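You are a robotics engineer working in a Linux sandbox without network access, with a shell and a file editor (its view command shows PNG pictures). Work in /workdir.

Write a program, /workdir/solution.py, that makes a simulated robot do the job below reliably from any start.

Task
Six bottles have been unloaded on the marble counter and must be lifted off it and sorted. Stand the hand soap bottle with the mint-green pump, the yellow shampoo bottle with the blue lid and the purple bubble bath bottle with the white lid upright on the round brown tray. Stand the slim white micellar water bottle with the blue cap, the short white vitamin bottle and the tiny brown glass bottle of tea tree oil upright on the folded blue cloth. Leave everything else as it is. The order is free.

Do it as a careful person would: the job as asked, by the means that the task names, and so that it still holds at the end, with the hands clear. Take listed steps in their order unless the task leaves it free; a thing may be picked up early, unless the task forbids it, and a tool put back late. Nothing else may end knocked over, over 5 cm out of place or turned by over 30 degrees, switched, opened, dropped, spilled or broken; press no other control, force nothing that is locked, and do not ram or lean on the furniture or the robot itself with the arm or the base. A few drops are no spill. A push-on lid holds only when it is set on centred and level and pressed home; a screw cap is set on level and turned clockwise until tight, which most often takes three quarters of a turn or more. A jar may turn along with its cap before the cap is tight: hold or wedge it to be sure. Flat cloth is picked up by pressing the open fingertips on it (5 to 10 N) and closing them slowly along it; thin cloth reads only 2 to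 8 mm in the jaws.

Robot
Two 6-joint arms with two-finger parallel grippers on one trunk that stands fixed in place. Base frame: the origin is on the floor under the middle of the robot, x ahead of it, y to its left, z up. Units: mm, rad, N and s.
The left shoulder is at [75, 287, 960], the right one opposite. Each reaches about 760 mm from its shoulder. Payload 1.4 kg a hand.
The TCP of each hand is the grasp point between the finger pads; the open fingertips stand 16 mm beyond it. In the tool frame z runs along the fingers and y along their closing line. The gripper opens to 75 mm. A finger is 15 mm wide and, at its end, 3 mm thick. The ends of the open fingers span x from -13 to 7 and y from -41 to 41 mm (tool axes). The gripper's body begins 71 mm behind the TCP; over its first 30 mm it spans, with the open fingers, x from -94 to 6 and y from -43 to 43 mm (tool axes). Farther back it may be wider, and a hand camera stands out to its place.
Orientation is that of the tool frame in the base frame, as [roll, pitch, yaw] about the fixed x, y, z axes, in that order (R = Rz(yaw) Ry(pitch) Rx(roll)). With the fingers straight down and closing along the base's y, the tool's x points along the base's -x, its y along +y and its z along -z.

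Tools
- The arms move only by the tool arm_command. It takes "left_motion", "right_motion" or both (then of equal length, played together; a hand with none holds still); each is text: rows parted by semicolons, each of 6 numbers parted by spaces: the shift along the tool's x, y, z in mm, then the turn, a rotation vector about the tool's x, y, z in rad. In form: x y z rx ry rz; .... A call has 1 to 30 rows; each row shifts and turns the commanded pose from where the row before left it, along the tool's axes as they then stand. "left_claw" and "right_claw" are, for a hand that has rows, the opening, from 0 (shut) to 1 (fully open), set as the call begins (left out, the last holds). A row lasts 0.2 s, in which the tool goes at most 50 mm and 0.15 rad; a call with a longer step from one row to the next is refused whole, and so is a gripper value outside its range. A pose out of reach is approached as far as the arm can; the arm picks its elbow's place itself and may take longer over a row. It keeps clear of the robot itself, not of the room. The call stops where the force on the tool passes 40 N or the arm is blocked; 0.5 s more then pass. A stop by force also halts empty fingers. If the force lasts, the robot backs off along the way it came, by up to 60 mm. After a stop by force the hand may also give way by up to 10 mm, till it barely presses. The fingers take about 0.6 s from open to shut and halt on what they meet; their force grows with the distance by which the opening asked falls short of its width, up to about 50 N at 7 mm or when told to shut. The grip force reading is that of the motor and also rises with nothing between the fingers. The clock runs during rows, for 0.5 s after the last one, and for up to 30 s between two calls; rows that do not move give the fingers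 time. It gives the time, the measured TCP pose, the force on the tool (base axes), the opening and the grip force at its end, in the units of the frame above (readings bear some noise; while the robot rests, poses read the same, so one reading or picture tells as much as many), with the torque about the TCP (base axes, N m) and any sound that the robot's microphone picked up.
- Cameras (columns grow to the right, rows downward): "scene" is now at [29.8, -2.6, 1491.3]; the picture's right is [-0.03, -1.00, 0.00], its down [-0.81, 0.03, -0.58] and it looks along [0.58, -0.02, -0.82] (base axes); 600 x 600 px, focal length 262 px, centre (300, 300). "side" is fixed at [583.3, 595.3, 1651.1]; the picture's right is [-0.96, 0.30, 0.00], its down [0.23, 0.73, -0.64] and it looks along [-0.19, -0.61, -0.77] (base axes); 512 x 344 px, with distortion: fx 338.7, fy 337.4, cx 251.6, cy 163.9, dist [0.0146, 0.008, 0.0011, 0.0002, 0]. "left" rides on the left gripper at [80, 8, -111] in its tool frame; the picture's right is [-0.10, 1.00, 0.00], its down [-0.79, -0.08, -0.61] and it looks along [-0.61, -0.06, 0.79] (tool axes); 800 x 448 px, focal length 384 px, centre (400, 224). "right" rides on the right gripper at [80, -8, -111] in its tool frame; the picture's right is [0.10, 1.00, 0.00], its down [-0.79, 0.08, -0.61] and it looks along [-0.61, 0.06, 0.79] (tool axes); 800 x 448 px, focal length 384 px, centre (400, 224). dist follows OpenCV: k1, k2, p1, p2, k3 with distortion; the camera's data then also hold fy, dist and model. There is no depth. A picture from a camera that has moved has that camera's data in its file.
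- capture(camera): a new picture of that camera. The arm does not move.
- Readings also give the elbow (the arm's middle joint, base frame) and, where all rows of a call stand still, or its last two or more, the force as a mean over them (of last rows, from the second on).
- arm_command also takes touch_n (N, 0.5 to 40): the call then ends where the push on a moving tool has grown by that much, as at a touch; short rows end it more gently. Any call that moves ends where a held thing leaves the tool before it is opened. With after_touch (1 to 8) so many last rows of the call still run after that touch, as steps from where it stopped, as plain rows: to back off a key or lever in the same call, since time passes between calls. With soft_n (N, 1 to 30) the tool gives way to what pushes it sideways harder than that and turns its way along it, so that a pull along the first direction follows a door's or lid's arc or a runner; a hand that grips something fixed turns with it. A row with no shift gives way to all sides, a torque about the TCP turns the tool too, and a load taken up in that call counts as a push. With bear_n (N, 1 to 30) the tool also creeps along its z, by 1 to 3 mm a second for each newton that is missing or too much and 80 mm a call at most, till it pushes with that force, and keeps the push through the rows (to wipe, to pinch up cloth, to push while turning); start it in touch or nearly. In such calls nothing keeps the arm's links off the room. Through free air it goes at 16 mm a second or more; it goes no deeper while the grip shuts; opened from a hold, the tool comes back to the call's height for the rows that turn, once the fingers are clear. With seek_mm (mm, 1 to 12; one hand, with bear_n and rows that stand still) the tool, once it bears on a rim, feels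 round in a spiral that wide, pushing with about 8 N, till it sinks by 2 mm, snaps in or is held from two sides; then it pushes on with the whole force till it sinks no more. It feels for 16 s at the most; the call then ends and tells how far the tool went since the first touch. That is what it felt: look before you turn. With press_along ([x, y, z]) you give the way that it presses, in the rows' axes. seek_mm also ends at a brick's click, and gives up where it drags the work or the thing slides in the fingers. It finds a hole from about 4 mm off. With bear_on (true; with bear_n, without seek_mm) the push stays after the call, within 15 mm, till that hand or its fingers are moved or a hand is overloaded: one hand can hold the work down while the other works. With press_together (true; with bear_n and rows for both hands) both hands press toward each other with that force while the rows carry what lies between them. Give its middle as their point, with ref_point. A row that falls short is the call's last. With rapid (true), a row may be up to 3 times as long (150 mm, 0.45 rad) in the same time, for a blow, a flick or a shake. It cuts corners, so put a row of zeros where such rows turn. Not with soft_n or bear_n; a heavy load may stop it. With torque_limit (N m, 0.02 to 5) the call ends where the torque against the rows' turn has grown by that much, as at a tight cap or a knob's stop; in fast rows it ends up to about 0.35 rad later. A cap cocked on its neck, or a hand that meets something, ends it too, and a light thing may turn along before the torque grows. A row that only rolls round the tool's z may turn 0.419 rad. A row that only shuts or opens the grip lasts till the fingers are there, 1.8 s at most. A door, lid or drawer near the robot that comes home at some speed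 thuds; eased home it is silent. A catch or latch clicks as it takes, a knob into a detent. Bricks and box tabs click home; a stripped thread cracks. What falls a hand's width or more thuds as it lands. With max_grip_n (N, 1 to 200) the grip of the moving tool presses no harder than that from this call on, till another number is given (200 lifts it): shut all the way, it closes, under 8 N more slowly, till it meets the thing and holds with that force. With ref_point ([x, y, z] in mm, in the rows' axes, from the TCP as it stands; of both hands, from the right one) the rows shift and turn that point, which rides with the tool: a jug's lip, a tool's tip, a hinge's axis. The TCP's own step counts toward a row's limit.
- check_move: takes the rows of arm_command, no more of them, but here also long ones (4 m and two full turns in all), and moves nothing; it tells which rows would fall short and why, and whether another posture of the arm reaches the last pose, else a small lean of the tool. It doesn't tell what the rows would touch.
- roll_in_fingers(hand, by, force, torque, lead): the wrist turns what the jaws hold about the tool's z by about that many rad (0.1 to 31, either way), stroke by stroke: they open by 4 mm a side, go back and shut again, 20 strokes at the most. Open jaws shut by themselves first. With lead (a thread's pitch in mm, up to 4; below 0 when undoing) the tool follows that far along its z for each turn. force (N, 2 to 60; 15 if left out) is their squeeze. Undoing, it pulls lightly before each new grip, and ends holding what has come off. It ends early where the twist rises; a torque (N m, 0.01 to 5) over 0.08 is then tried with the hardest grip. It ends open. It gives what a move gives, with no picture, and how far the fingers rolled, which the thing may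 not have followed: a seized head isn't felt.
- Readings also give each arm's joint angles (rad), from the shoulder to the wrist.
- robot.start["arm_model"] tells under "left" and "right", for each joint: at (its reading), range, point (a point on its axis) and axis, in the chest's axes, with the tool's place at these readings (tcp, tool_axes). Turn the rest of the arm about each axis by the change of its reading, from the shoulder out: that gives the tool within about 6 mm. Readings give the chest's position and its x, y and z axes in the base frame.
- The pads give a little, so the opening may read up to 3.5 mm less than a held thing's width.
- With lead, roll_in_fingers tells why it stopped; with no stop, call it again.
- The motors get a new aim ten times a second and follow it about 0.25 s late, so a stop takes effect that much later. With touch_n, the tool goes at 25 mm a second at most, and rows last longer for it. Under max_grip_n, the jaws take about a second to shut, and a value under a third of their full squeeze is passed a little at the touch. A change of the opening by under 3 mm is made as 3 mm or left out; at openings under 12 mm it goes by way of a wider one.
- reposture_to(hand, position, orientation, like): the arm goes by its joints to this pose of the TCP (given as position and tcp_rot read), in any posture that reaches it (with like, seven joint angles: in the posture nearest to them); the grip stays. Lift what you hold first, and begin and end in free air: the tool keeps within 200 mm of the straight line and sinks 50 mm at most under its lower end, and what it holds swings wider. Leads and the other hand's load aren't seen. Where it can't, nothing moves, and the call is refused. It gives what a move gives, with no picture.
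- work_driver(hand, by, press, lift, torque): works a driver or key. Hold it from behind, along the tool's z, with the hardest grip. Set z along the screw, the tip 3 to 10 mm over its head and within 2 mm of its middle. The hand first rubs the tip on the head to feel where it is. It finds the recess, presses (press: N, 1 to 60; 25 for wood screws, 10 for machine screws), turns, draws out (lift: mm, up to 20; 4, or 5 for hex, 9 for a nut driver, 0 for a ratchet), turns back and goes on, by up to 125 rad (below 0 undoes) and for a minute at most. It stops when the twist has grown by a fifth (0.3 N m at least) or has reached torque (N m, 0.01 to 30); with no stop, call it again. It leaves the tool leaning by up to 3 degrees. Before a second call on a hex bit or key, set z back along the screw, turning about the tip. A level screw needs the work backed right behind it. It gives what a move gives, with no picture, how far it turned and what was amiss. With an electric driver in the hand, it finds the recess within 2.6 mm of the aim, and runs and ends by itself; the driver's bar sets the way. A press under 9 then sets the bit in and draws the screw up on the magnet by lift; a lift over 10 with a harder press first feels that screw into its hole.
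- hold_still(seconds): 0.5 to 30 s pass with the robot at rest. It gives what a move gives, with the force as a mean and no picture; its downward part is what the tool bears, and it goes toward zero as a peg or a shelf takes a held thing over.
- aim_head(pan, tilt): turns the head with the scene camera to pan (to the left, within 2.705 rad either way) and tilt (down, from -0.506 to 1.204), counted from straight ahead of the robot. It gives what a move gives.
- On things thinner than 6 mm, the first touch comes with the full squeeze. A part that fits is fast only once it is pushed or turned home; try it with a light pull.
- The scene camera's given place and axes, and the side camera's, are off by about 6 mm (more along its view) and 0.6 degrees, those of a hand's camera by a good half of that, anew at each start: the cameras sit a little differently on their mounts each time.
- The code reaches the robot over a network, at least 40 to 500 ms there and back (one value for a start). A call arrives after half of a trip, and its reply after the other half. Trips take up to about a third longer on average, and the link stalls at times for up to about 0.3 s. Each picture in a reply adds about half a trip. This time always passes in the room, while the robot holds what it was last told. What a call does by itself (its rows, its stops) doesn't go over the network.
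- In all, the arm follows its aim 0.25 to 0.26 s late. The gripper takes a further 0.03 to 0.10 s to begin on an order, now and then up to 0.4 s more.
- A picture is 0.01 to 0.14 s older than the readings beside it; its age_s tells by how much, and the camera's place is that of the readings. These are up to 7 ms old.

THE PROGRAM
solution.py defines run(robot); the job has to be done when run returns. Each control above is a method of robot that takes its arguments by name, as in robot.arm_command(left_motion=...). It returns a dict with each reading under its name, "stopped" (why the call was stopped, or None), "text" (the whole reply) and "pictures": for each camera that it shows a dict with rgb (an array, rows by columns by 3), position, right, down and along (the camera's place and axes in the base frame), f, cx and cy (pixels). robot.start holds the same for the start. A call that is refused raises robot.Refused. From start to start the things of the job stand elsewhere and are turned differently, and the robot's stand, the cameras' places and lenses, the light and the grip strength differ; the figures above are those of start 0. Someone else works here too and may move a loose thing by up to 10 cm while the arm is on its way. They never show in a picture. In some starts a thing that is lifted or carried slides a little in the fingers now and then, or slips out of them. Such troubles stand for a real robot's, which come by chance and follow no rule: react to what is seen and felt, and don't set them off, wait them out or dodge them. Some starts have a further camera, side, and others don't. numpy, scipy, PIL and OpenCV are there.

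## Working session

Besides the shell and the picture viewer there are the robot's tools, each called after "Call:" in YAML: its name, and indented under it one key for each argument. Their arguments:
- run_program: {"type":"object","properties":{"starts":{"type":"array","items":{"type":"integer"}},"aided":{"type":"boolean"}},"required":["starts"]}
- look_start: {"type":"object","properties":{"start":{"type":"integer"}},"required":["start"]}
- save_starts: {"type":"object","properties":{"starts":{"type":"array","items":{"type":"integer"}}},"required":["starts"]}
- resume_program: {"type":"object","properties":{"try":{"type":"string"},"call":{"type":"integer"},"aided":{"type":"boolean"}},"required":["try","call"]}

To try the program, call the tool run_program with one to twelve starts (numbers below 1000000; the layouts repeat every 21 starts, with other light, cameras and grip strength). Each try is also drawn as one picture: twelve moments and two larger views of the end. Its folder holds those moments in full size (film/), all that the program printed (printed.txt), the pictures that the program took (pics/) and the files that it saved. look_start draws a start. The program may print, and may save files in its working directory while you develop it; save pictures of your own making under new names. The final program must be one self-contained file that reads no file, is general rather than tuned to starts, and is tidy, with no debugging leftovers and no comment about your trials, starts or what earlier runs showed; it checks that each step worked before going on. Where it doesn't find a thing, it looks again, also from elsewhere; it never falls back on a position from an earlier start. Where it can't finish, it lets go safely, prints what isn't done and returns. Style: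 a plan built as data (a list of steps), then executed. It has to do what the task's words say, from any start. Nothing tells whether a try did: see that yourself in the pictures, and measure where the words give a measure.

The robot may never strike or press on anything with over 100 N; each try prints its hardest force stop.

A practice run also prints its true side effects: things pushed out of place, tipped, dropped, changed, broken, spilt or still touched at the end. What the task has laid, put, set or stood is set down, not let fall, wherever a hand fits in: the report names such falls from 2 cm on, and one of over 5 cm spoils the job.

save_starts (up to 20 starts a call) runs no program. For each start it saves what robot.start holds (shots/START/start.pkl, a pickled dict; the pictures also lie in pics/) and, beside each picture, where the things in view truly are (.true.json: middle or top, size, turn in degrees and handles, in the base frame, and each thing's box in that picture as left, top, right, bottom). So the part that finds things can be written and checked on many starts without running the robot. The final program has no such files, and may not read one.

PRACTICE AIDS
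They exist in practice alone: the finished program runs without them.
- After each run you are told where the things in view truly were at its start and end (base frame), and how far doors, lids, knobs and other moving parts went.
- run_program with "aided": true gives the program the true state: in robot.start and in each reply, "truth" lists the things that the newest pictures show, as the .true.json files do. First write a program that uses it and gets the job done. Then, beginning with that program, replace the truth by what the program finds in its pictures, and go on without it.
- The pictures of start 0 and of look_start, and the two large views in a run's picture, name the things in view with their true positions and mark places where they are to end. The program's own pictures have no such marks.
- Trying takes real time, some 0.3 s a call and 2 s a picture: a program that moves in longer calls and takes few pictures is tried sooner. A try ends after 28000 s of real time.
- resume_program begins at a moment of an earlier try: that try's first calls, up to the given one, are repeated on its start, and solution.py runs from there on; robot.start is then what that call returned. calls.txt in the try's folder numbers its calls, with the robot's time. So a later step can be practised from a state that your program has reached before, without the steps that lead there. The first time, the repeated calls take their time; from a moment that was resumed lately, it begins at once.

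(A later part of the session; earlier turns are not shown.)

```bash
cd /workdir && cat src/26_view.py src/27_world.py
```

```text
# --------------------------------------------------------------------------
# Finding a shape in a picture
# --------------------------------------------------------------------------

def sample(image, pixels):
    """An image's values at these (fractional) pixels; 0 outside."""
    flat = pixels.reshape(-1, 2).astype(np.float32)
    block = np.concatenate([flat, np.zeros((512 - len(flat) % 512, 2), np.float32)]).reshape(-1, 512, 2)
    values = cv2.remap(image, block, None, cv2.INTER_LINEAR, borderMode=cv2.BORDER_CONSTANT)
    return values.reshape(-1, *image.shape[2:])[:len(flat)].reshape(*pixels.shape[:-1], *image.shape[2:])


def camera_pose(picture):
    axes = np.stack([picture['right'], picture['down'], picture['along']], axis=1)
    return np.array(picture['position'], float), Rotation.from_matrix(axes).as_matrix()


@dataclass
class Sighting:
    """A shape fitted to a picture."""
    pose: tuple
    firmness: np.ndarray    # information matrix of the pose's twist, from the picture alone
    pull: np.ndarray        # the matching information vector, counted from the expected pose
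    share: float            # of the outline that is in view
    edge: float             # how much of that lies on edges in the picture
    colour: float           # how well the colours inside agree

    @property
    def match(self):
        return self.edge * np.sqrt(self.colour)

    @property
    def proof(self):
        """How sure it is that this is the thing, when nothing else speaks for it."""
        return self.edge * self.colour * np.sqrt(self.share)


class View:
    """A picture, with the pose of its camera."""

    def __init__(self, picture, pose):
        self.pose = pose
        self.focal, self.centre = picture['f'], np.array([picture['cx'], picture['cy']]) - 0.5
        self.image = cv2.GaussianBlur(np.asarray(picture['rgb'], np.float32), (0, 0), 0.8)
        self.free = np.ones(self.image.shape[:2], np.float32)
        self.blockers = {}      # name: pose, of the bottles that may hide others
        self.tints = {}
        red, green, blue = np.moveaxis(np.log(self.image + 10), -1, 0)
        self.hues = np.stack([(red + green + blue) / 3, red - blue, green - (red + blue) / 2], -1)

    def project(self, points):
        local = (points - self.pose[0]) @ self.pose[1]
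        return self.centre + self.focal * local[..., :2] / np.maximum(local[..., 2:], 1.0)

    def cover(self, parts):
        """Leave out the convex parts of the robot that have these corners."""
        mask = np.zeros(self.free.shape, np.uint8)
        for corners in parts:
            cv2.fillConvexPoly(mask, cv2.convexHull(self.project(corners).astype(np.int32)), 1)
        self.free = 1 - cv2.dilate(mask, np.ones((9, 9), np.uint8)).astype(np.float32)

    def background(self):
        """The hue of the marble, which fills most of the brighter half of any picture."""
        hues = self.hues[::4, ::4][self.free[::4, ::4] > 0]
        return np.median(hues[hues[:, 0] >= np.median(hues[:, 0])], axis=0)

    def balance(self, background):
        hues = self.hues - background.astype(np.float32)
        self.hues = hues @ np.array([[1, 0.2, 0], [0, 1, -0.26], [0, 0, 1]], np.float32)

    def tint(self, colour):
        """For each pixel, the chance that it shows this colour (or one of several)."""
        def density(name):
            mean, spread = np.array(COLOURS[name], np.float32)
            return (1 + (((self.hues - mean) / spread) ** 2).sum(-1) / 8) ** -5.5 / spread.prod()

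        if colour not in self.tints:
            own = sum(density(name) for name in colour.split())
            self.tints[colour] = own / (own + density('marble') + 4) * self.free
        return self.tints[colour]

    def tints_at(self, colours, pixels):
        values = np.zeros(pixels.shape[:-1], np.float32)
        for colour in np.unique(colours):
            values[colours == colour] = sample(self.tint(colour), pixels[colours == colour])
        return values

    def level_steps(self):
        """How the colour changes down the picture, which shows labels and seams but hardly any shading."""
        logs = np.log(cv2.GaussianBlur(self.image, (0, 0), 3.0, sigmaY=1.5) + 10)
        steps = np.gradient(logs, axis=0)
        steps -= cv2.GaussianBlur(steps, (0, 0), 1.0, sigmaY=8.0)
        return steps / (np.linalg.norm(steps, axis=-1, keepdims=True) + 0.04) * self.free[..., None]

    def eye_for(self, pose):
        return (self.pose[0] - pose[0]) @ pose[1]

    def visible(self, points, name):
        pixels = self.project(points)
        border = np.minimum(pixels, self.free.shape[::-1] - pixels).min(-1)
        seen = (border > 4) & (sample(self.free, pixels) > 0.99) & ((points - self.pose[0]) @ self.pose[1][:, 2] > 40)
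        for other, pose in self.blockers.items():
            if other != name and seen.any():
                seen[seen] = ~SHAPES[other].hides((points[seen] - pose[0]) @ pose[1], self.eye_for(pose))
        return seen

    def scan(self, name, pose, shifts):
        """How well the colours agree with the shape at this pose, for each of some shifts."""
        points, colours, weights = SHAPES[name].stencil(self.eye_for(pose))
        points = (points @ pose[1].T + pose[0])[:, None] + shifts
        return weights @ self.tints_at(colours, self.project(points))

    def contour(self, name, pose):
        """The visible outline: points, pixels, normals, lengths, colours, and the share in view."""
        points, spans, outward, colours = SHAPES[name].outline(self.eye_for(pose))
        points, spans, outward = points @ pose[1].T + pose[0], spans @ pose[1].T, outward @ pose[1].T
        pixels = self.project(points)
        along = self.project(points + spans / 2) - self.project(points - spans / 2) + 1e-6
        normals = unit(along)[:, ::-1] * [1, -1]
        normals *= np.sign(dot(normals, self.project(points + outward) - pixels))[:, None]
        seen, sizes = self.visible(points, name), np.linalg.norm(spans, axis=1)
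        lengths = np.linalg.norm(along, axis=1)
        return points[seen], pixels[seen], normals[seen], lengths[seen], colours[seen], sizes[seen].sum() / sizes.sum()

    def edges(self, pixels, normals, reach, per_pixel=1):
        """Offsets along the normals, and from 0 to 1 how much of an edge lies at each."""
        offsets = np.arange(-(reach + 1) * per_pixel, (reach + 1) * per_pixel + 1) / per_pixel
        line, along = pixels[:, None] + offsets[:, None] * normals[:, None], normals[:, None, ::-1] * [1, -1]
        values = sum(sample(self.image, line + aside * along) for aside in (-2, 0, 2)) / 3
        outer, inner = values[:, 2 * per_pixel:], values[:, :-2 * per_pixel]
        step = (outer - inner) / ((outer + inner).mean(-1, keepdims=True) / 2 + 25)
        strength = np.sqrt(step.mean(-1) ** 2 + 9 * step.var(-1))
        peak = cv2.dilate(strength, np.ones((1, 4 * per_pixel + 1), np.uint8)) + 1e-6
        return offsets[per_pixel:-per_pixel], (strength / peak) ** 4 * peak ** 2 / (peak ** 2 + 0.06 ** 2)

    def fit(self, name, start, expected, doubt):
        """Draw the outline onto the picture's edges, given the expected pose and its covariance."""
        prior, pose = np.linalg.inv(doubt), start
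        scale = self.focal / np.linalg.norm(start[0] + start[1][:, 2] * SHAPES[name].height / 2 - self.pose[0])
        for blur in np.geomspace(np.clip(2.5 * scale, 1.5, 6), 0.8, 8):
            points, pixels, normals, lengths, colours, share = self.contour(name, pose)
            if lengths.sum() < 25:
                return None
            per_pixel = 1 if blur > 1.6 else 2
            offsets, strength = self.edges(pixels, normals, int(2.5 * blur) + 1, per_pixel)
            inside, outside = (self.tints_at(colours, pixels[:, None] + (offsets + d)[:, None] * normals[:, None])
                               for d in (-2.5, 2.5))
            strength *= 0.35 + 0.65 * np.clip(inside - 0.7 * outside, 0, 1)
            odds = strength * np.exp(-0.5 * (offsets / blur) ** 2) / per_pixel
            total = odds.sum(1) + 1e-9
            weights = total / (total + 0.2) * lengths / 8 / max(blur, 1) ** 2
            local = (points - self.pose[0]) @ self.pose[1]
            slopes = np.column_stack([normals, -dot(normals, local[:, :2] / local[:, 2:])]) * self.focal / local[:, 2:]
            slopes = slopes @ self.pose[1].T
            rows = np.hstack([slopes, np.cross(points - pose[0], slopes)])
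            firmness = rows.T @ (weights[:, None] * rows)
            off = twist_between(expected, pose)
            pull = rows.T @ (weights * (odds @ offsets) / total) + firmness @ off
            pose = moved(expected, np.linalg.solve(firmness + prior, pull))
        weights = lengths / ((colours[:, None] == colours) @ lengths + 10) ** 0.6
        edge = weights @ self.edges(pixels, normals, 1)[1].max(1) / weights.sum()
        return Sighting(pose, firmness, pull, share, edge, self.colour_match(name, pose))

    def colour_match(self, name, pose):
        points, colours, weights = SHAPES[name].patches(self.eye_for(pose), 40)
        points = points @ pose[1].T + pose[0]
        weights = weights * self.visible(points, name)
        return weights @ self.tints_at(colours, self.project(points)) / (weights.sum() + 0.02)


# --------------------------------------------------------------------------
# What is known of the room and of the robot's own errors
# --------------------------------------------------------------------------

# A hand's error: six joint offsets, a fixed shift, and a twist that differs from pose to pose.
HAND_DOUBT = np.array([*np.radians([0.6, 0.4, 0.6, 3.0, 2.0, 3.0]), 2, 2, 2, 1.5, 1.5, 1.5, *np.radians([0.3] * 3)])
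SCENE_DOUBT = np.array([7, 7, 7, *np.radians([0.7] * 3)])
ZEROED_AT = stance_at('left', 0.0, 350, 1030, 0.0)      # where the joint offsets shift the tool least
FINGER_EDGE = np.array([(2.0, 17, -25), (2.8, 8.1, -5.3), (5.6, 3.2, 15.2), (5.6, 0, 15.2), (-6.4, 0, 13.6),
                        (-42, 0, -38.5)])
SEARCH_X, SEARCH_Y = (330, 790), (-550, 590)


def joint_effects(side, pose):
    """The tool's twist for a unit turn of each joint."""
    _, pivots, hinges = posture(side, *pose)
    return np.vstack([np.cross(hinges, pose[0] - pivots).T, hinges.T])


def hand_error_map(side, pose):
    """The matrix that takes a hand's error parameters to its twist at this pose."""
    joints = joint_effects(side, pose)
    joints[:3] -= joint_effects('left', (ZEROED_AT[:3], tool_axes('left', ZEROED_AT)))[:3]
    return np.hstack([joints, np.eye(6, 3), np.eye(6)])


def hand_parts(side, opening):
    """Corners of the parts of a hand that its own camera sees, in the tool frame."""
    finger = np.array([*FINGER_EDGE[1:], (1, 32, -54), (-52, 0, -62), (-40, 32, -66)]) + [0, opening / 2, 0]
    slide = np.array([(x, opening / 2 + y, z) for x, z in ((-2, -58), (4, -80)) for y in (-34, 35)])
    rail = np.array([(x, y, z) for x, z in ((-14, -62), (10, -85)) for y in (-45, 45)])
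    return [finger, finger * [1, -1, 1], slide * [1, 1 if side == 'left' else -1, 1], rail]


def find_mount(pictures, mount, opening):
    """A hand camera's pose in the tool frame, corrected by where the pictures show the open fingers."""
    view = View(pictures[0], mount)
    tone = np.mean([View(picture, mount).hues[..., 0] for picture in pictures], axis=0)
    pieces = [np.linspace(a, b, n + 2)[1:-1] for a, b, n in zip(FINGER_EDGE, FINGER_EDGE[1:], (5, 8, 3, 5, 12))]
    spans = np.concatenate([np.gradient(piece, axis=0) for piece in pieces])
    points = np.concatenate(pieces) + [0, opening / 2, 0]
    points, spans = np.concatenate([points, points * [1, -1, 1]]), np.concatenate([spans, spans * [-1, 1, -1]])
    normals = unit(view.project(points + 0.01 * spans) - view.project(points))[:, ::-1] * [-1, 1]
    shift, grid = np.zeros(3), np.array(list(itertools.product(range(-6, 7), repeat=3))) * [1, 1, 1.6] @ mount[1].T
    for step, width in ((1.3, 4), (0.45, 2), (0.15, 1)):
        shifts = shift + step * grid
        pixels = view.project(points - shifts[:, None])
        contrast = np.tanh(2.5 * (sample(tone, pixels + width * normals) - sample(tone, pixels - width * normals)))
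        shift = shifts[contrast.mean(1).argmax()]
    return mount[0] + shift, mount[1]


def grid_of(xs, ys, zs=(0.0,)):
    return np.array(list(itertools.product(xs, ys, zs)), float)


class Load:
    """A bottle in the jaws. The marks on it in a first picture tell later how it has slid and tipped."""

    def __init__(self, bottle, pose):
        self.bottle, self.gripped = bottle, pose    # in the tool frame
        self.slide = self.tip = 0.0
        self.marks = self.looks = None
        self.likeness = 1.0

    def pose_for(self, slide, tip):
        foot, axes = self.gripped
        return composed((np.zeros(3), turn([0, tip, 0])), (foot - slide * axes[:, 2], axes))

    @property
    def pose(self):
        return self.pose_for(self.slide, self.tip)

    @property
    def grip_z(self):
        return -self.pose[0] @ self.pose[1][:, 2]

    def watch(self, view, tool):
        """Take in a picture of the hand's camera, made with the tool at this pose."""
        steps = view.level_steps()
        if self.marks is None:
            point, axes = composed(tool, self.gripped)
            skin = SHAPES[self.bottle.name].skin(view.eye_for((point, axes)))
            looks = sample(steps, view.project(skin @ axes.T + point))
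            strongest = np.argsort(-dot(looks, looks))[:500]
            self.marks, self.looks = skin[strongest], looks[strongest] / np.linalg.norm(looks[strongest])
            return
        slides, found = np.arange(-5, 60, 0.5), []
        for tip in np.radians(np.arange(-16, 16.1, 1)):
            point, axes = composed(tool, self.pose_for(0, tip))
            looks = sample(steps, view.project(self.marks @ axes.T + point - slides[:, None, None] * axes[:, 2]))
            scores = (looks * self.looks).sum((1, 2)) / np.sqrt((looks ** 2).sum((1, 2)) + 1)
            found.append((scores.max() - 0.4 * abs(tip), slides[scores.argmax()], tip))
        self.likeness, slide, tip = max(found)
        if self.likeness > 0.3:
            self.slide, self.tip = slide, tip


class World:
    """A Kalman filter over the things' poses and the errors of the hands and the scene camera."""

    def __init__(self):
        doubts = {'left': HAND_DOUBT, 'right': HAND_DOUBT, 'scene': SCENE_DOUBT, **{n: np.ones(6) for n in SHAPES}}
        ends = np.cumsum([len(d) for d in doubts.values()])
        self.block = {name: np.arange(end - len(d), end) for (name, d), end in zip(doubts.items(), ends)}
        self.cov = np.diag(np.concatenate(list(doubts.values())) ** 2)
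        self.errors = {camera: np.zeros(len(doubts[camera])) for camera in ('left', 'right', 'scene')}
        self.poses = {}         # of the things that stand somewhere
        self.missed = set()     # things that were not where they were last seen
        self.seen = {}          # the sightings in the newest picture
        self.backgrounds = {camera: [] for camera in self.errors}

    def knows(self, name):
        return name in self.poses and name not in self.missed

    def foot(self, name):
        return self.poses[name][0]

    def true_pose(self, side, read):
        return moved(read, hand_error_map(side, read) @ self.errors[side])

    def read_pose(self, side, true):
        read = true
        for _ in range(3):
            read = moved(true, -hand_error_map(side, read) @ self.errors[side])
        return read

    def loosen(self, indices, spread):
        self.cov[indices], self.cov[:, indices] = 0, 0
        self.cov[indices, indices] = np.square(spread)

    def floor_at(self, points):
        """The height of what a bottle would stand on at these places."""
        floor = np.full(points.shape[:-1], COUNTER_Z)
        for goal in GOALS.values():
            if goal.name in self.poses:
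                point, axes = self.poses[goal.name]
                local = ((points - point) @ axes)[..., :2] / goal.profile[0][1:3]
                floor = floor + goal.floor * (np.linalg.norm(local, goal.squareness, axis=-1) < 1)
        return floor

    def put(self, name, pose, spread):
        """Take a thing to stand about here, forgetting where it stood before."""
        floor = self.floor_at(pose[0]) if name in BOTTLES else COUNTER_Z
        self.poses[name] = np.array([*pose[0][:2], floor]), turn(np.arctan2(pose[1][1, 0], pose[1][0, 0]) * UP)
        soft = 3 if floor > COUNTER_Z + 10 else 1
        self.loosen(self.block[name], [spread, spread, 0.5 * soft, 0.003 * soft, 0.003 * soft, 0.5])
        self.missed.discard(name)

    def observe(self, camera, picture, read, mount, opening=None, load=None):
        """Take in a picture. Its camera sits at mount on a frame with the read pose; load is held in it."""
        if camera == 'scene':
            error_map = np.eye(6)
        else:
            error_map = hand_error_map(camera, read)
            self.errors[camera][9:] = 0
            self.loosen(self.block[camera][9:], HAND_DOUBT[9:])
            self.cov[self.block[camera], self.block[camera]] += (0.04 * HAND_DOUBT) ** 2
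        shot = Shot(self, camera, picture, read, mount, error_map)
        if opening is not None:
            shot.view.cover([corners @ shot.frame[1].T + shot.frame[0] for corners in hand_parts(camera, opening)])
        own = shot.view.background()
        self.backgrounds[camera].append(own)
        shot.view.balance(np.array([own[0], *np.median(self.backgrounds[camera], axis=0)[1:]]))
        shot.load, self.seen = load, {}
        if load is not None:
            load.watch(shot.view, shot.frame)
        for name in self.poses:
            drift = self.block[name][[0, 1, 5]]
            self.cov[drift, drift] += np.square([0.7, 0.7, 0.05])
        names = [name for name in SHAPES if load is None or name != load.bottle.name]
        astray = [name for name in names if self.knows(name) and not shot.follow(name)]
        for name in astray:
            if self.knows(name) and shot.in_plain_view(name) and not shot.follow(name) and not shot.search(name, self.foot(name)):
                self.missed |= {name} if camera != 'scene' else set()
        for name in names:
            if not self.knows(name):
                shot.search(name)
        return shot

    def update(self, rows, firmness, pull):
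        gain = self.cov @ rows.T @ np.linalg.inv(np.eye(6) + firmness @ rows @ self.cov @ rows.T)
        step = gain @ pull
        self.cov -= gain @ firmness @ rows @ self.cov
        self.cov = (self.cov + self.cov.T) / 2
        for camera in self.errors:
            self.errors[camera] += step[self.block[camera]]
        for name in self.poses:
            self.poses[name] = moved(self.poses[name], step[self.block[name]])


class Shot:
    """The work on one picture: follow the known things, search for the others, and tell the filter."""

    def __init__(self, world, camera, picture, read, mount, error_map):
        self.world, self.camera, self.read, self.mount, self.error_map = world, camera, read, mount, error_map
        self.view, self.load = View(picture, composed(self.frame, mount)), None

    @property
    def frame(self):
        return moved(self.read, self.error_map @ self.world.errors[self.camera])

    def refresh(self, without=()):
        self.view.pose = composed(self.frame, self.mount)
        self.view.blockers = {n: self.world.poses[n] for n in BOTTLES if self.world.knows(n) and n not in without}
        if self.load is not None:
            self.view.blockers[self.load.bottle.name] = composed(self.frame, self.load.pose)

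    def rows(self, name, point):
        """How the filter's errors show in a thing's apparent twist."""
        lever = np.eye(6)
        lever[:3, 3:] = np.cross(np.eye(3), point - self.frame[0]).T
        rows = np.zeros((6, len(self.world.cov)))
        rows[:, self.world.block[name]] = np.eye(6)
        rows[:, self.world.block[self.camera]] = -lever @ self.error_map
        return rows

    def model_error(self, name, point):
        """Covariance of what the best fit is off by, because the shape is only nearly right."""
        ray = point - self.view.pose[0]
        shift, depth, tilt = (0.6, 0.008, 0.008) if name in BOTTLES else (3.0, 0.04, 0.1)
        error = np.diag(np.square([shift, shift, shift, tilt, tilt, 0.05]))
        error[:3, :3] += np.outer(ray, ray) * depth ** 2
        return error

    def doubt(self, name):
        """Covariance of where a thing is expected to appear."""
        rows = self.rows(name, self.world.foot(name))
        return rows @ self.world.cov @ rows.T + np.diag(np.square([2, 2, 2, 0.005, 0.005, 0.03]))

    def fuse(self, name, sighting):
        point = self.world.foot(name)
        soften = np.linalg.inv(np.eye(6) + sighting.firmness @ self.model_error(name, point))
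        self.world.update(self.rows(name, point), soften @ sighting.firmness, soften @ sighting.pull)
        self.world.seen[name] = sighting

    def best_fit(self, name, reach):
        """The best of the fits that start from the expected pose and from where the colours agree best."""
        expected, doubt = self.world.poses[name], self.doubt(name)
        steps = np.linspace(-1, 1, 11)
        shifts = grid_of(reach * steps, reach * steps, 2 * np.sqrt(doubt[2, 2]) * steps[::2])
        scores = self.view.scan(name, expected, shifts) - 0.03 * np.linalg.norm(shifts, axis=1) / reach
        starts = [expected, (expected[0] + shifts[scores.argmax()], expected[1])]
        fits = [self.view.fit(name, start, expected, 3 * doubt) for start in starts]
        return max(filter(None, fits), key=lambda s: s.match, default=None)

    def share_in_view(self, name):
        """How much of a thing should show; a flat thing seen at a low angle counts as hidden."""
        pose = self.world.poses[name]
        if name in GOALS and unit(self.view.pose[0] - pose[0])[2] < 0.42:
            return 0.0
        return self.view.contour(name, pose)[-1]

    def in_plain_view(self, name):
        self.refresh()
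        near = self.camera == 'scene' or np.linalg.norm(self.world.foot(name) - self.view.pose[0]) < 600
        return near and self.share_in_view(name) > 0.6

    def follow(self, name):
        """Look for a thing where it is expected; tells whether it is there."""
        self.refresh()
        expected, doubt = self.world.poses[name], self.doubt(name)
        if self.share_in_view(name) < 0.25:
            return False
        sighting = self.best_fit(name, max(10.0, 2.5 * np.sqrt(doubt[0, 0] + doubt[1, 1])))
        if sighting is None or sighting.match < 0.52:
            return False
        off = twist_between(expected, sighting.pose)[:3]
        if off @ np.linalg.solve(doubt[:3, :3], off) > 16:
            return False
        self.fuse(name, sighting)
        return True

    def candidates(self, name, around):
        """The few standing poses at which the colours agree best with a thing."""
        world, shape = self.world, SHAPES[name]
        step = 5.0 if name in BOTTLES else 10.0
        offsets = np.arange(step / 2 - 60, 60, step)
        found = []
        for middle in grid_of(np.arange(SEARCH_X[0] + 60, SEARCH_X[1], 120), np.arange(SEARCH_Y[0] + 60, SEARCH_Y[1], 120)):
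            if around is not None and np.abs(middle - around)[:2].max() > 190:
                continue
            feet = middle + grid_of(offsets, offsets)
            feet[:, 2] = world.floor_at(feet) if name in BOTTLES else COUNTER_Z
            feet = feet[sample(self.view.free + 1, self.view.project(feet + shape.height / 2 * UP)) > 0]
            for yaw in shape.yaws if len(feet) else []:
                pose = feet.mean(0), turn(yaw * UP)
                scores = self.view.scan(name, pose, feet - pose[0])
                found += [(scores[i], feet[i], pose[1]) for i in np.argsort(-scores)[:40] if scores[i] > 0.15]
        chosen = []
        for score, foot, axes in sorted(found, key=lambda f: -f[0]):
            if len(chosen) < 4 and all(np.linalg.norm(foot - c[0]) > 18 or (axes != c[1]).any() for c in chosen):
                chosen.append((foot, axes))
        return chosen

    def rivals(self, name, point):
        """The other bottles that are believed to stand at this place."""
        others = [other for other in BOTTLES if other != name and name in BOTTLES and self.world.knows(other)]
        return [other for other in others if np.linalg.norm(self.world.foot(other) - point)
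                < 0.8 * (SHAPES[name].radius + SHAPES[other].radius)]

    def search(self, name, around=None):
        """Look for a thing all over the counter, or around a place; tells whether it was found."""
        self.refresh()
        world, best, best_proof = self.world, None, 0.52
        before = dict(world.poses), set(world.missed), world.cov.copy()
        for pose in self.candidates(name, around):
            rivals = self.rivals(name, pose[0])
            world.put(name, pose, 25)
            self.refresh(without=rivals)
            sighting = self.best_fit(name, 10.0) if self.share_in_view(name) > 0.3 else None
            claims = [world.seen[rival].proof + 0.03 if rival in world.seen else 0.7 for rival in rivals]
            if sighting is not None and sighting.proof > max([best_proof, *claims]):
                best, best_proof = (pose, sighting, rivals), sighting.proof
        world.poses, world.missed, world.cov = before
        if best is None:
            return False
        pose, sighting, rivals = best
        for rival in rivals:
            del world.poses[rival]
        world.put(name, pose, 25)
        self.fuse(name, sighting)
        return True
```

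```bash
cd /workdir && cat src/30_arm.py src/40_plan.py
```

```text
# --------------------------------------------------------------------------
# Moving an arm
# --------------------------------------------------------------------------

MAX_OPENING = 75.0
MAX_ROWS = 30


class Trouble(Exception):
    """A step did not work."""


def stance_gap(a, b):
    """Length of a move in mm, a turn counted at the hand's size."""
    d = np.asarray(b) - np.asarray(a)
    return np.maximum(np.linalg.norm(d[..., :3], axis=-1), 300 * np.linalg.norm(d[..., 3:], axis=-1))


def leg(a, b, step, ease=False):
    """Stances from a (left out) to b, at most a step apart."""
    count = max(1, int(np.ceil(stance_gap(a, b) / step)))
    pace = np.ones(count)
    if ease and count > 1:
        pace = np.concatenate([[0.3, 0.7], pace[1:], [0.7, 0.3]])
    return a + (np.cumsum(pace) / pace.sum())[:, None] * (np.asarray(b) - a)


class Arm:
    """One arm, steered in true stances.

    The command is the wanted pose, less the pose error that the hand camera
    has shown, plus the sag under the load, plus a trim against friction.
    """

    def __init__(self, robot, side, world):
        self.robot, self.side, self.world = robot, side, world
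        self.reading = robot.start
        self.load, self.weight = None, 0.0
        self.take_up()
        self.finger_pictures = [robot.start['pictures'][side]]
        self.mount = self.drawn_mount = relative(self.command, camera_pose(self.finger_pictures[0]))

    def read_pose(self):
        return (np.array(self.reading[f'{self.side}_position'], float),
                Rotation.from_euler('xyz', self.reading[f'{self.side}_tcp_rot']).as_matrix())

    def pose(self):
        return self.world.true_pose(self.side, self.read_pose())

    def stance(self):
        point, axes = self.pose()
        heading = np.arctan2(-axes[0, 1], axes[1, 1])
        pitch = np.arctan2(axes[:, 2] @ level(heading), -axes[2, 2])
        return np.array([*point, heading - polar(self.side, point)[0], pitch])

    @property
    def opening(self):
        return self.reading[f'{self.side}_opening']

    def steady_picture(self):
        """A picture of the hand's camera once the arm is at rest, and the tool's read pose in it."""
        for _ in range(4):
            picture = self.robot.capture(camera=self.side)['pictures'][self.side]
            read = composed(camera_pose(picture), inverse(self.drawn_mount))
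            if np.linalg.norm(read[0] - self.read_pose()[0]) < 3:
                break
            self.reading = self.robot.hold_still(seconds=0.5)
        return picture, read

    def look(self):
        """Take a picture with the hand's camera and tell the world model."""
        picture, read = self.steady_picture()
        if len(self.finger_pictures) < 5 and self.opening > MAX_OPENING - 1:
            self.finger_pictures.append(picture)
            self.mount = find_mount(self.finger_pictures, self.drawn_mount, self.opening)
        self.world.observe(self.side, picture, read, self.mount, self.opening, self.load)

    def command_for(self, stance, weight, trim):
        point, axes = self.world.read_pose(self.side, (stance[:3], tool_axes(self.side, stance)))
        drop, tilt = sag(self.side, point, axes, weight)
        return point - drop + trim[:3], turn(trim[3:] - tilt) @ axes

    def send(self, poses, opening=None):
        """Command these tool poses, one row each."""
        poses = list(poses)
        while poses:
            rows, sent = [], self.command
            while poses and len(rows) < MAX_ROWS:
                point, axes = self.command
                shift, spin = axes.T @ (poses[0][0] - point), rotvec_of(axes.T @ poses[0][1])
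                share = 1 / max(1.0, np.linalg.norm(shift) / 45, np.linalg.norm(spin) / 0.13)
                if share == 1:
                    poses.pop(0)
                rows.append(' '.join(f'{v * share:.5f}' for v in (*shift, *spin)))
                self.command = point + axes @ shift * share, axes @ turn(spin * share)
            arguments = {f'{self.side}_motion': ';'.join(rows)}
            if opening is not None:
                arguments[f'{self.side}_claw'] = float(np.clip(opening / MAX_OPENING, 0, 1))
            try:
                self.reading = self.robot.arm_command(**arguments)
            except self.robot.Refused as refusal:
                self.command = sent
                raise Trouble(f'the {self.side} arm refused a move: {refusal}') from refusal
            if self.reading['stopped']:
                self.take_up()
                raise Trouble(f"the {self.side} arm was stopped: {self.reading['stopped']}")

    def take_up(self):
        """Go on from where the tool is, after the robot gave up a command."""
        self.command = self.read_pose()
        self.aim, self.trim = self.stance(), np.zeros(6)

    def move(self, path, step=35.0, opening=None):
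        """Go through the stances of a path, by at most a step per row."""
        stances = np.concatenate([leg(a, b, step, ease=True) for a, b in zip([self.aim, *path], path)])
        fade = np.linspace(1, 0, len(stances) + 1)[1:]
        trim, self.trim, self.aim = self.trim, np.zeros(6), stances[-1]
        self.send([self.command_for(s, self.weight, trim * f) for s, f in zip(stances, fade)], opening)

    def nudge(self, stance, step=12.0):
        """Make a short move, keeping the trim."""
        stances, self.aim = leg(self.aim, stance, step), np.array(stance)
        self.send([self.command_for(s, self.weight, self.trim) for s in stances])

    def settle(self, tolerance=1.5, tries=4):
        """Trim the command until the readings agree with the aim."""
        for _ in range(tries):
            miss = twist_between(self.pose(), (self.aim[:3], tool_axes(self.side, self.aim)))
            if np.linalg.norm(miss[:3]) < tolerance and np.linalg.norm(miss[3:]) < tolerance / 110:
                break
            self.trim = self.trim + 0.7 * miss
            self.nudge(self.aim)

    def shift_load(self, weight):
        """Take a standing thing's weight up, or hand it back, without moving."""
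        weights, self.weight = np.linspace(self.weight, weight, 5)[1:], weight
        self.send([self.command_for(self.aim, w, self.trim) for w in weights])

    def jaws(self, opening, rows=2):
        self.send([self.command] * rows, opening)

    def touch_down(self, floor):
        """Lower the load in short steps until the hand stops sinking."""
        contact, heights = floor + self.load.grip_z, [self.stance()[2]]
        while heights[-1] > contact - 25 and len(heights) < 40:
            self.nudge(self.aim - [0, 0, np.clip((heights[-1] - contact) / 2, 3, 10), 0, 0])
            heights.append(self.stance()[2])
            resting = len(heights) > 3 and heights[-3] - heights[-1] < 1 and heights[-1] < contact + 4
            if resting or len(heights) > 5 and heights[-5] - heights[-1] < 1.5:
                self.aim, self.trim = self.stance() - [0, 0, 2, 0, 0], np.zeros(6)
                return
        raise Trouble('the bottle met nothing to stand on')


# --------------------------------------------------------------------------
# Free space and the planning of transfers
# --------------------------------------------------------------------------

CLEAR, TIGHT = 22.0, 2.0    # wanted and least gap to anything
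STANDOFF = 72.0             # of the hand from a bottle before it closes in
BENCH_X, BENCH_Z, WALL_Y = 165.0, 900.0, -560.0
PARK = {'left': stance_at('left', 0.65, 290, 1072, np.radians(22)),
        'right': stance_at('right', -0.1, 240, 1072, np.radians(22))}


def hand_balls(opening):
    """The hand and wrist as balls [x, y, z, radius] in the tool frame."""
    finger = [(2, 13, 2), (-7, 13, 2), (1, 0, 3), (-14, 0, 3), (0, -15, 5), (-22, -15, 5), (-2, -32, 7),
              (-32, -32, 7), (-4, -55, 11), (-30, -55, 11), (-58, -58, 10), (-86, -64, 9)]
    balls = [(x, s * (opening / 2 + r), z, r) for s in (-1, 1) for x, z, r in finger]
    balls += [(x, y, -84, 14) for x in (-8, -32, -56, -80) for y in (-36, -12, 12, 36)]
    balls += [(-44, 0, z, 34) for z in (-115, -140, -165, -190, -215, -240)]
    balls += [(x, 0, -124, 10) for x in (0, 16, 32, 48, 64)]
    balls += [(89, y, -122, 19) for y in (-9, 9)]
    return np.array(balls, float)


def bottle_posts(bottle, foot):
    """A standing bottle as upright cylinders [x, y, top, radius]."""
    posts = [(*foot[:2], foot[2] + bottle.height, bottle.spout)] if bottle.spout else []
    for low, high in reversed(list(zip(bottle.profile, bottle.profile[1:]))):
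        if not posts or max(low[1], high[1]) > posts[-1][3]:
            posts.append((*foot[:2], foot[2] + high[0], max(low[1], high[1])))
    return posts


def gap_to_posts(points, radii, posts):
    """For each row of balls, the least gap to any post."""
    beside = np.linalg.norm(points[..., None, :2] - posts[:, :2], axis=-1) - posts[:, 3]
    above = points[..., None, 2] - posts[:, 2]
    gap = np.where((beside > 0) & (above > 0), np.hypot(beside, above), np.maximum(beside, above))
    return (gap.min(-1, initial=1e3) - radii).min(-1)


def dense(path):
    return np.concatenate([path[:1]] + [leg(a, b, 15.0) for a, b in zip(path, path[1:])])


def lengths_along(path):
    return np.concatenate([[0], np.cumsum(stance_gap(path[:-1], path[1:]))])


def split(path, length):
    """A path cut in two at this length along it; a short rest stays with the first part."""
    lengths = lengths_along(path)
    if lengths[-1] < 1.3 * length:
        return path, []
    cut = np.array([np.interp(length, lengths, column) for column in np.transpose(path)])
    count = np.searchsorted(lengths, length)
    return [*path[:count], cut], [cut, *path[count:]]


class Room:
    """What a hand must keep clear of, given the feet of the bottles and goals."""

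    def __init__(self, feet, without=None):
        self.tall = np.reshape([post for name, foot in feet.items() if name in BOTTLES and name != without
                                for post in bottle_posts(BOTTLES[name], foot)], (-1, 4))
        self.low = np.reshape([(*foot[:2], COUNTER_Z + GOALS[name].height, GOALS[name].radius)
                               for name, foot in feet.items() if name in GOALS], (-1, 4))

    def gaps(self, side, stances, opening, bottle):
        """For each stance, the least gap of the hand and of the bottle that it may carry."""
        balls = hand_balls(opening)
        points = stances[:, None, :3] + np.einsum('nij,mj->nmi', tool_axes(side, stances), balls[:, :3])
        radii = balls[:, 3]
        bench = np.maximum(points[..., 0] - BENCH_X, points[..., 2] - BENCH_Z)
        below = (np.minimum(points[..., 2] - COUNTER_Z, bench) - radii).min(-1)
        wall = np.maximum((points[..., 1] - WALL_Y - radii).min(-1), 6)
        gaps = [gap_to_posts(points, radii, self.tall), 2 * gap_to_posts(points, radii, self.low), 2 * below, wall]
        if bottle is not None:
            beside = np.linalg.norm(stances[:, None, :2] - self.tall[:, :2], axis=-1) - self.tall[:, 3] - bottle.radius
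            above = stances[:, None, 2] - bottle.grip_z - self.tall[:, 2] - 12
            gaps.append(np.maximum(beside, above).min(-1, initial=1e3))
        return np.min(gaps, axis=0)

    def gap(self, side, path, opening=MAX_OPENING, bottle=None):
        """The least gap along a path; negative where it hits something or leaves the arm's reach."""
        stances = dense(path)
        if reserve_at(side, stances).min() < 0.4:
            return -np.inf
        return self.gaps(side, stances, opening, bottle).min()

    def margin(self, side, path, opening=MAX_OPENING, bottle=None):
        """Like gap, but a path is excused for being tight where its ends are."""
        stances = dense(path)
        lengths, reserves = lengths_along(stances), reserve_at(side, stances)
        if (reserves < min(1, reserves[0], reserves[-1]) - 0.3).any():
            return -np.inf
        gaps = self.gaps(side, stances, opening, bottle)
        due = np.minimum(gaps[0] + 0.15 * lengths, max(gaps[-1], TIGHT) + 0.15 * (lengths[-1] - lengths)) - 2
        return np.where(gaps < due, gaps, CLEAR).min(initial=CLEAR)

    def route(self, side, start, end, opening=MAX_OPENING, bottle=None):
        """The shortest clear way among a set of detours: (margin, path)."""
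        def cost(path):
            climb = max(s[2] for s in path) - max(start[2], end[2])
            return lengths_along(path)[-1] + (20 * climb if bottle else 0)

        if bottle is None:
            paths = high_detours(side, start, end)
        else:
            front = min(start[0], end[0], *self.tall[:, 0]) - 5     # a load stays above the counter
            paths = [path for path in level_detours(side, start, end) if min(s[0] for s in path) > front]
        best, best_merit = (-np.inf, [start, end]), -np.inf
        for path in sorted(paths, key=cost):
            if CLEAR - cost(path) / 150 <= best_merit:
                break
            margin = self.margin(side, path, opening, bottle)
            merit = margin - cost(path) / 150 - (100 if margin < TIGHT else 0)
            if merit > best_merit:
                best, best_merit = (margin, path), merit
        return best


def level_detours(side, start, end):
    """Paths for a loaded hand: straight, round by way of another distance, or the same higher up."""
    (heading_a, far_a), (heading_b, far_b) = polar(side, start), polar(side, end)
    yield [start, end]
    for rise, far in itertools.product((0, 70, 125, 190), np.arange(320, max(far_a, far_b) + 1, 30)):
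        a = stance_at(side, heading_a, far, start[2] + rise, start[4], start[3])
        b = stance_at(side, heading_b, far, end[2] + rise, end[4], end[3])
        ends = [[s + [0, 0, rise, 0, 0]] if rise else [] for s in (start, end)]
        middles = [[a, b], [a], [b]]
        middles += [[stance_at(side, h, far, a[2], a[4])] for h in (heading_b - 0.25, heading_b + 0.25)]
        for middle in middles:
            yield [start, *ends[0], *middle, *ends[1], end]


def high_detours(side, start, end):
    """Paths for an empty hand, which may draw back and rise at either end."""
    def ways_out(stance):
        yield []
        for back, top in itertools.product((0, 50, 110, 190), (0, 970, 1030, 1085)):
            if top > stance[2] + 10 or back and not top:
                yield [shifted(side, stance, -back, max(0, top - stance[2]))]
        for back in (0, 50, 110):
            above = stance_at(side, polar(side, stance)[0], min(polar(side, stance)[1] - back, 420), 1075, stance[4])
            yield [shifted(side, stance, -back), above]

    for first, last in itertools.product(ways_out(start), ways_out(end)):
        yield [start, *first, *last[::-1], end]


def overlook(side, point, aside=0.0):
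    """A stance above all bottles from which the hand's camera sees this point."""
    heading, distance = polar(side, point)
    return stance_at(side, heading + aside, np.clip(distance - 190, 240, 370), 1072, np.radians(22), -aside / 2)


def holding(bottle, foot, swing, pitch):
    return np.array([*foot[:2], foot[2] + bottle.grip_z, swing, pitch])


def carrying(bottle, stance):
    return np.array([*stance[:2], COUNTER_Z + GOALS[bottle.goal].carry_z + bottle.grip_z, *stance[3:]])


def facing(bottle, grasp):
    return shifted(bottle.side, grasp, -STANDOFF, 22)


def leaving(bottle, place):
    return shifted(bottle.side, place, -bottle.radius - 40, 14)


def release_opening(bottle):
    return min(MAX_OPENING, bottle.grip_width + 20)


def grasp_gap(room, bottle, grasp):
    return room.gap(bottle.side, [facing(bottle, grasp), grasp, carrying(bottle, grasp)])


def place_gap(room, bottle, place):
    return room.gap(bottle.side, [carrying(bottle, place), place, leaving(bottle, place)], release_opening(bottle))


def best_stance(gap_of, room, bottle, foot, pitch):
    """The stance at a bottle that heads most nearly straight out and leaves a clear gap: (gap, stance)."""
    best, best_merit = (-np.inf, holding(bottle, foot, 0.0, pitch)), -np.inf
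    for swing in np.radians([0, 10, -10, 20, -20, 30, -30, 42, -42]):
        if CLEAR - 14 * abs(swing) <= best_merit:
            break
        stance = holding(bottle, foot, swing, pitch)
        gap = min(gap_of(room, bottle, stance), CLEAR)
        if gap - 14 * abs(swing) > best_merit:
            best, best_merit = (gap, stance), gap - 14 * abs(swing)
    return best


def standing_places(bottle, feet):
    """Sets of free places on a bottle's goal, as offsets from its middle: back, front, then any."""
    goal = GOALS[bottle.goal]
    heading = polar(bottle.side, feet[goal.name])[0]

    def is_free(offset):
        return all(np.linalg.norm((feet[goal.name] + offset - feet[name])[:2]) > bottle.radius + other.radius + 8
                   for name, other in BOTTLES.items() if name in feet and other is not bottle)

    for angles, share in (([60, -60], 1), ([180], 1), (range(0, 360, 30), 1.12), (range(0, 360, 60), 0.5)):
        offsets = [share * goal.spread * level(heading + angle) + goal.floor * UP for angle in np.radians(angles)]
        yield list(filter(is_free, offsets))


def on_goal(bottle, feet):
    return np.linalg.norm((feet[bottle.name] - feet[bottle.goal])[:2]) < GOALS[bottle.goal].spread + 18


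@dataclass
class Transfer:
    """How one bottle gets from where it stands to its place."""
    bottle: Bottle
    grasp: np.ndarray
    offset: np.ndarray      # of its place from the goal's middle
    cost: float             # what its gaps lack, and how awkward it is

    @property
    def name(self):
        return self.bottle.name

    def after(self, feet):
        return {**feet, self.name: feet[self.bottle.goal] + self.offset}


def plan_transfer(bottle, feet, offset):
    """The transfer to this place that has the widest gaps; None if there is no clear one."""
    side, room, spot, best = bottle.side, Room(feet, bottle.name), feet[bottle.goal] + offset, None
    pitches = [pitch for pitch in np.radians(np.arange(bottle.min_pitch, 83, 2)) if all(
        reserve_at(side, shifted(side, carrying(bottle, holding(bottle, foot, 0, pitch)), 8, 6)) > 1
        for foot in (spot, feet[bottle.name]))]
    for extra, pitch in enumerate(pitches[:13:4]):
        if best and best.cost <= 2 * extra:
            break
        gap_a, grasp = best_stance(grasp_gap, room, bottle, feet[bottle.name], pitch)
        gap_b, place = best_stance(place_gap, room, bottle, spot, pitch)
        cost = CLEAR + 2 * extra + 8 * (abs(grasp[3]) + abs(place[3]))
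        if min(gap_a, gap_b) < TIGHT or best and cost - min(gap_a, gap_b) >= best.cost:
            continue
        gap_c, path = room.route(side, carrying(bottle, grasp), carrying(bottle, place), bottle.grip_width, bottle)
        cost += 25 * (max(s[2] for s in path) > path[0][2] + 1) + len(path) / 4 - min(gap_a, gap_b, gap_c)
        if gap_c >= TIGHT and (best is None or cost < best.cost):
            best = Transfer(bottle, grasp, offset, cost)
    return best


def transfer_options(bottle, feet):
    """The best transfers to the first set of places that has any."""
    room = Room(feet, bottle.name)
    if any(best_stance(grasp_gap, room, bottle, feet[bottle.name], pitch)[0] >= TIGHT
           for pitch in np.radians(np.arange(bottle.min_pitch, 83, 4))):
        for rank, offsets in enumerate(filter(None, standing_places(bottle, feet))):
            if found := list(filter(None, (plan_transfer(bottle, feet, offset) for offset in offsets))):
                for transfer in found:
                    transfer.cost += 15 * rank + 40 * on_goal(bottle, feet)
                return sorted(found, key=lambda transfer: transfer.cost)[:2]
    return []


def fill_goal(bottles, feet, bound=np.inf):
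    """The cheapest transfers for the bottles of one goal, by branch and bound: (cost, transfers).

    A bottle that is on the goal already is moved only to make room for another.
    """
    best = 1000 * sum(not on_goal(bottle, feet) for bottle in bottles), []
    options = [transfer for bottle in bottles if best[0] for transfer in transfer_options(bottle, feet)]
    for transfer in sorted(options, key=lambda option: option.cost):
        left = min(bound, best[0]) - transfer.cost
        if left > 2:
            cost, rest = fill_goal([b for b in bottles if b is not transfer.bottle], transfer.after(feet), left)
            if cost < left:
                best = transfer.cost + cost, [transfer, *rest]
    return best


def plan_transfers(bottles, feet):
    """Transfers for as many of these bottles as can be moved, one goal after the other."""
    plans = []
    for goals in itertools.permutations(GOALS):
        total, transfers, later = 0, [], feet
        for goal in goals:
            cost, part = fill_goal([bottle for bottle in bottles if bottle.goal == goal], later)
            total, transfers = total + cost, transfers + part
            for transfer in part:
                later = transfer.after(later)
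        plans.append((total, transfers))
    return min(plans, key=lambda plan: plan[0])[1]
```

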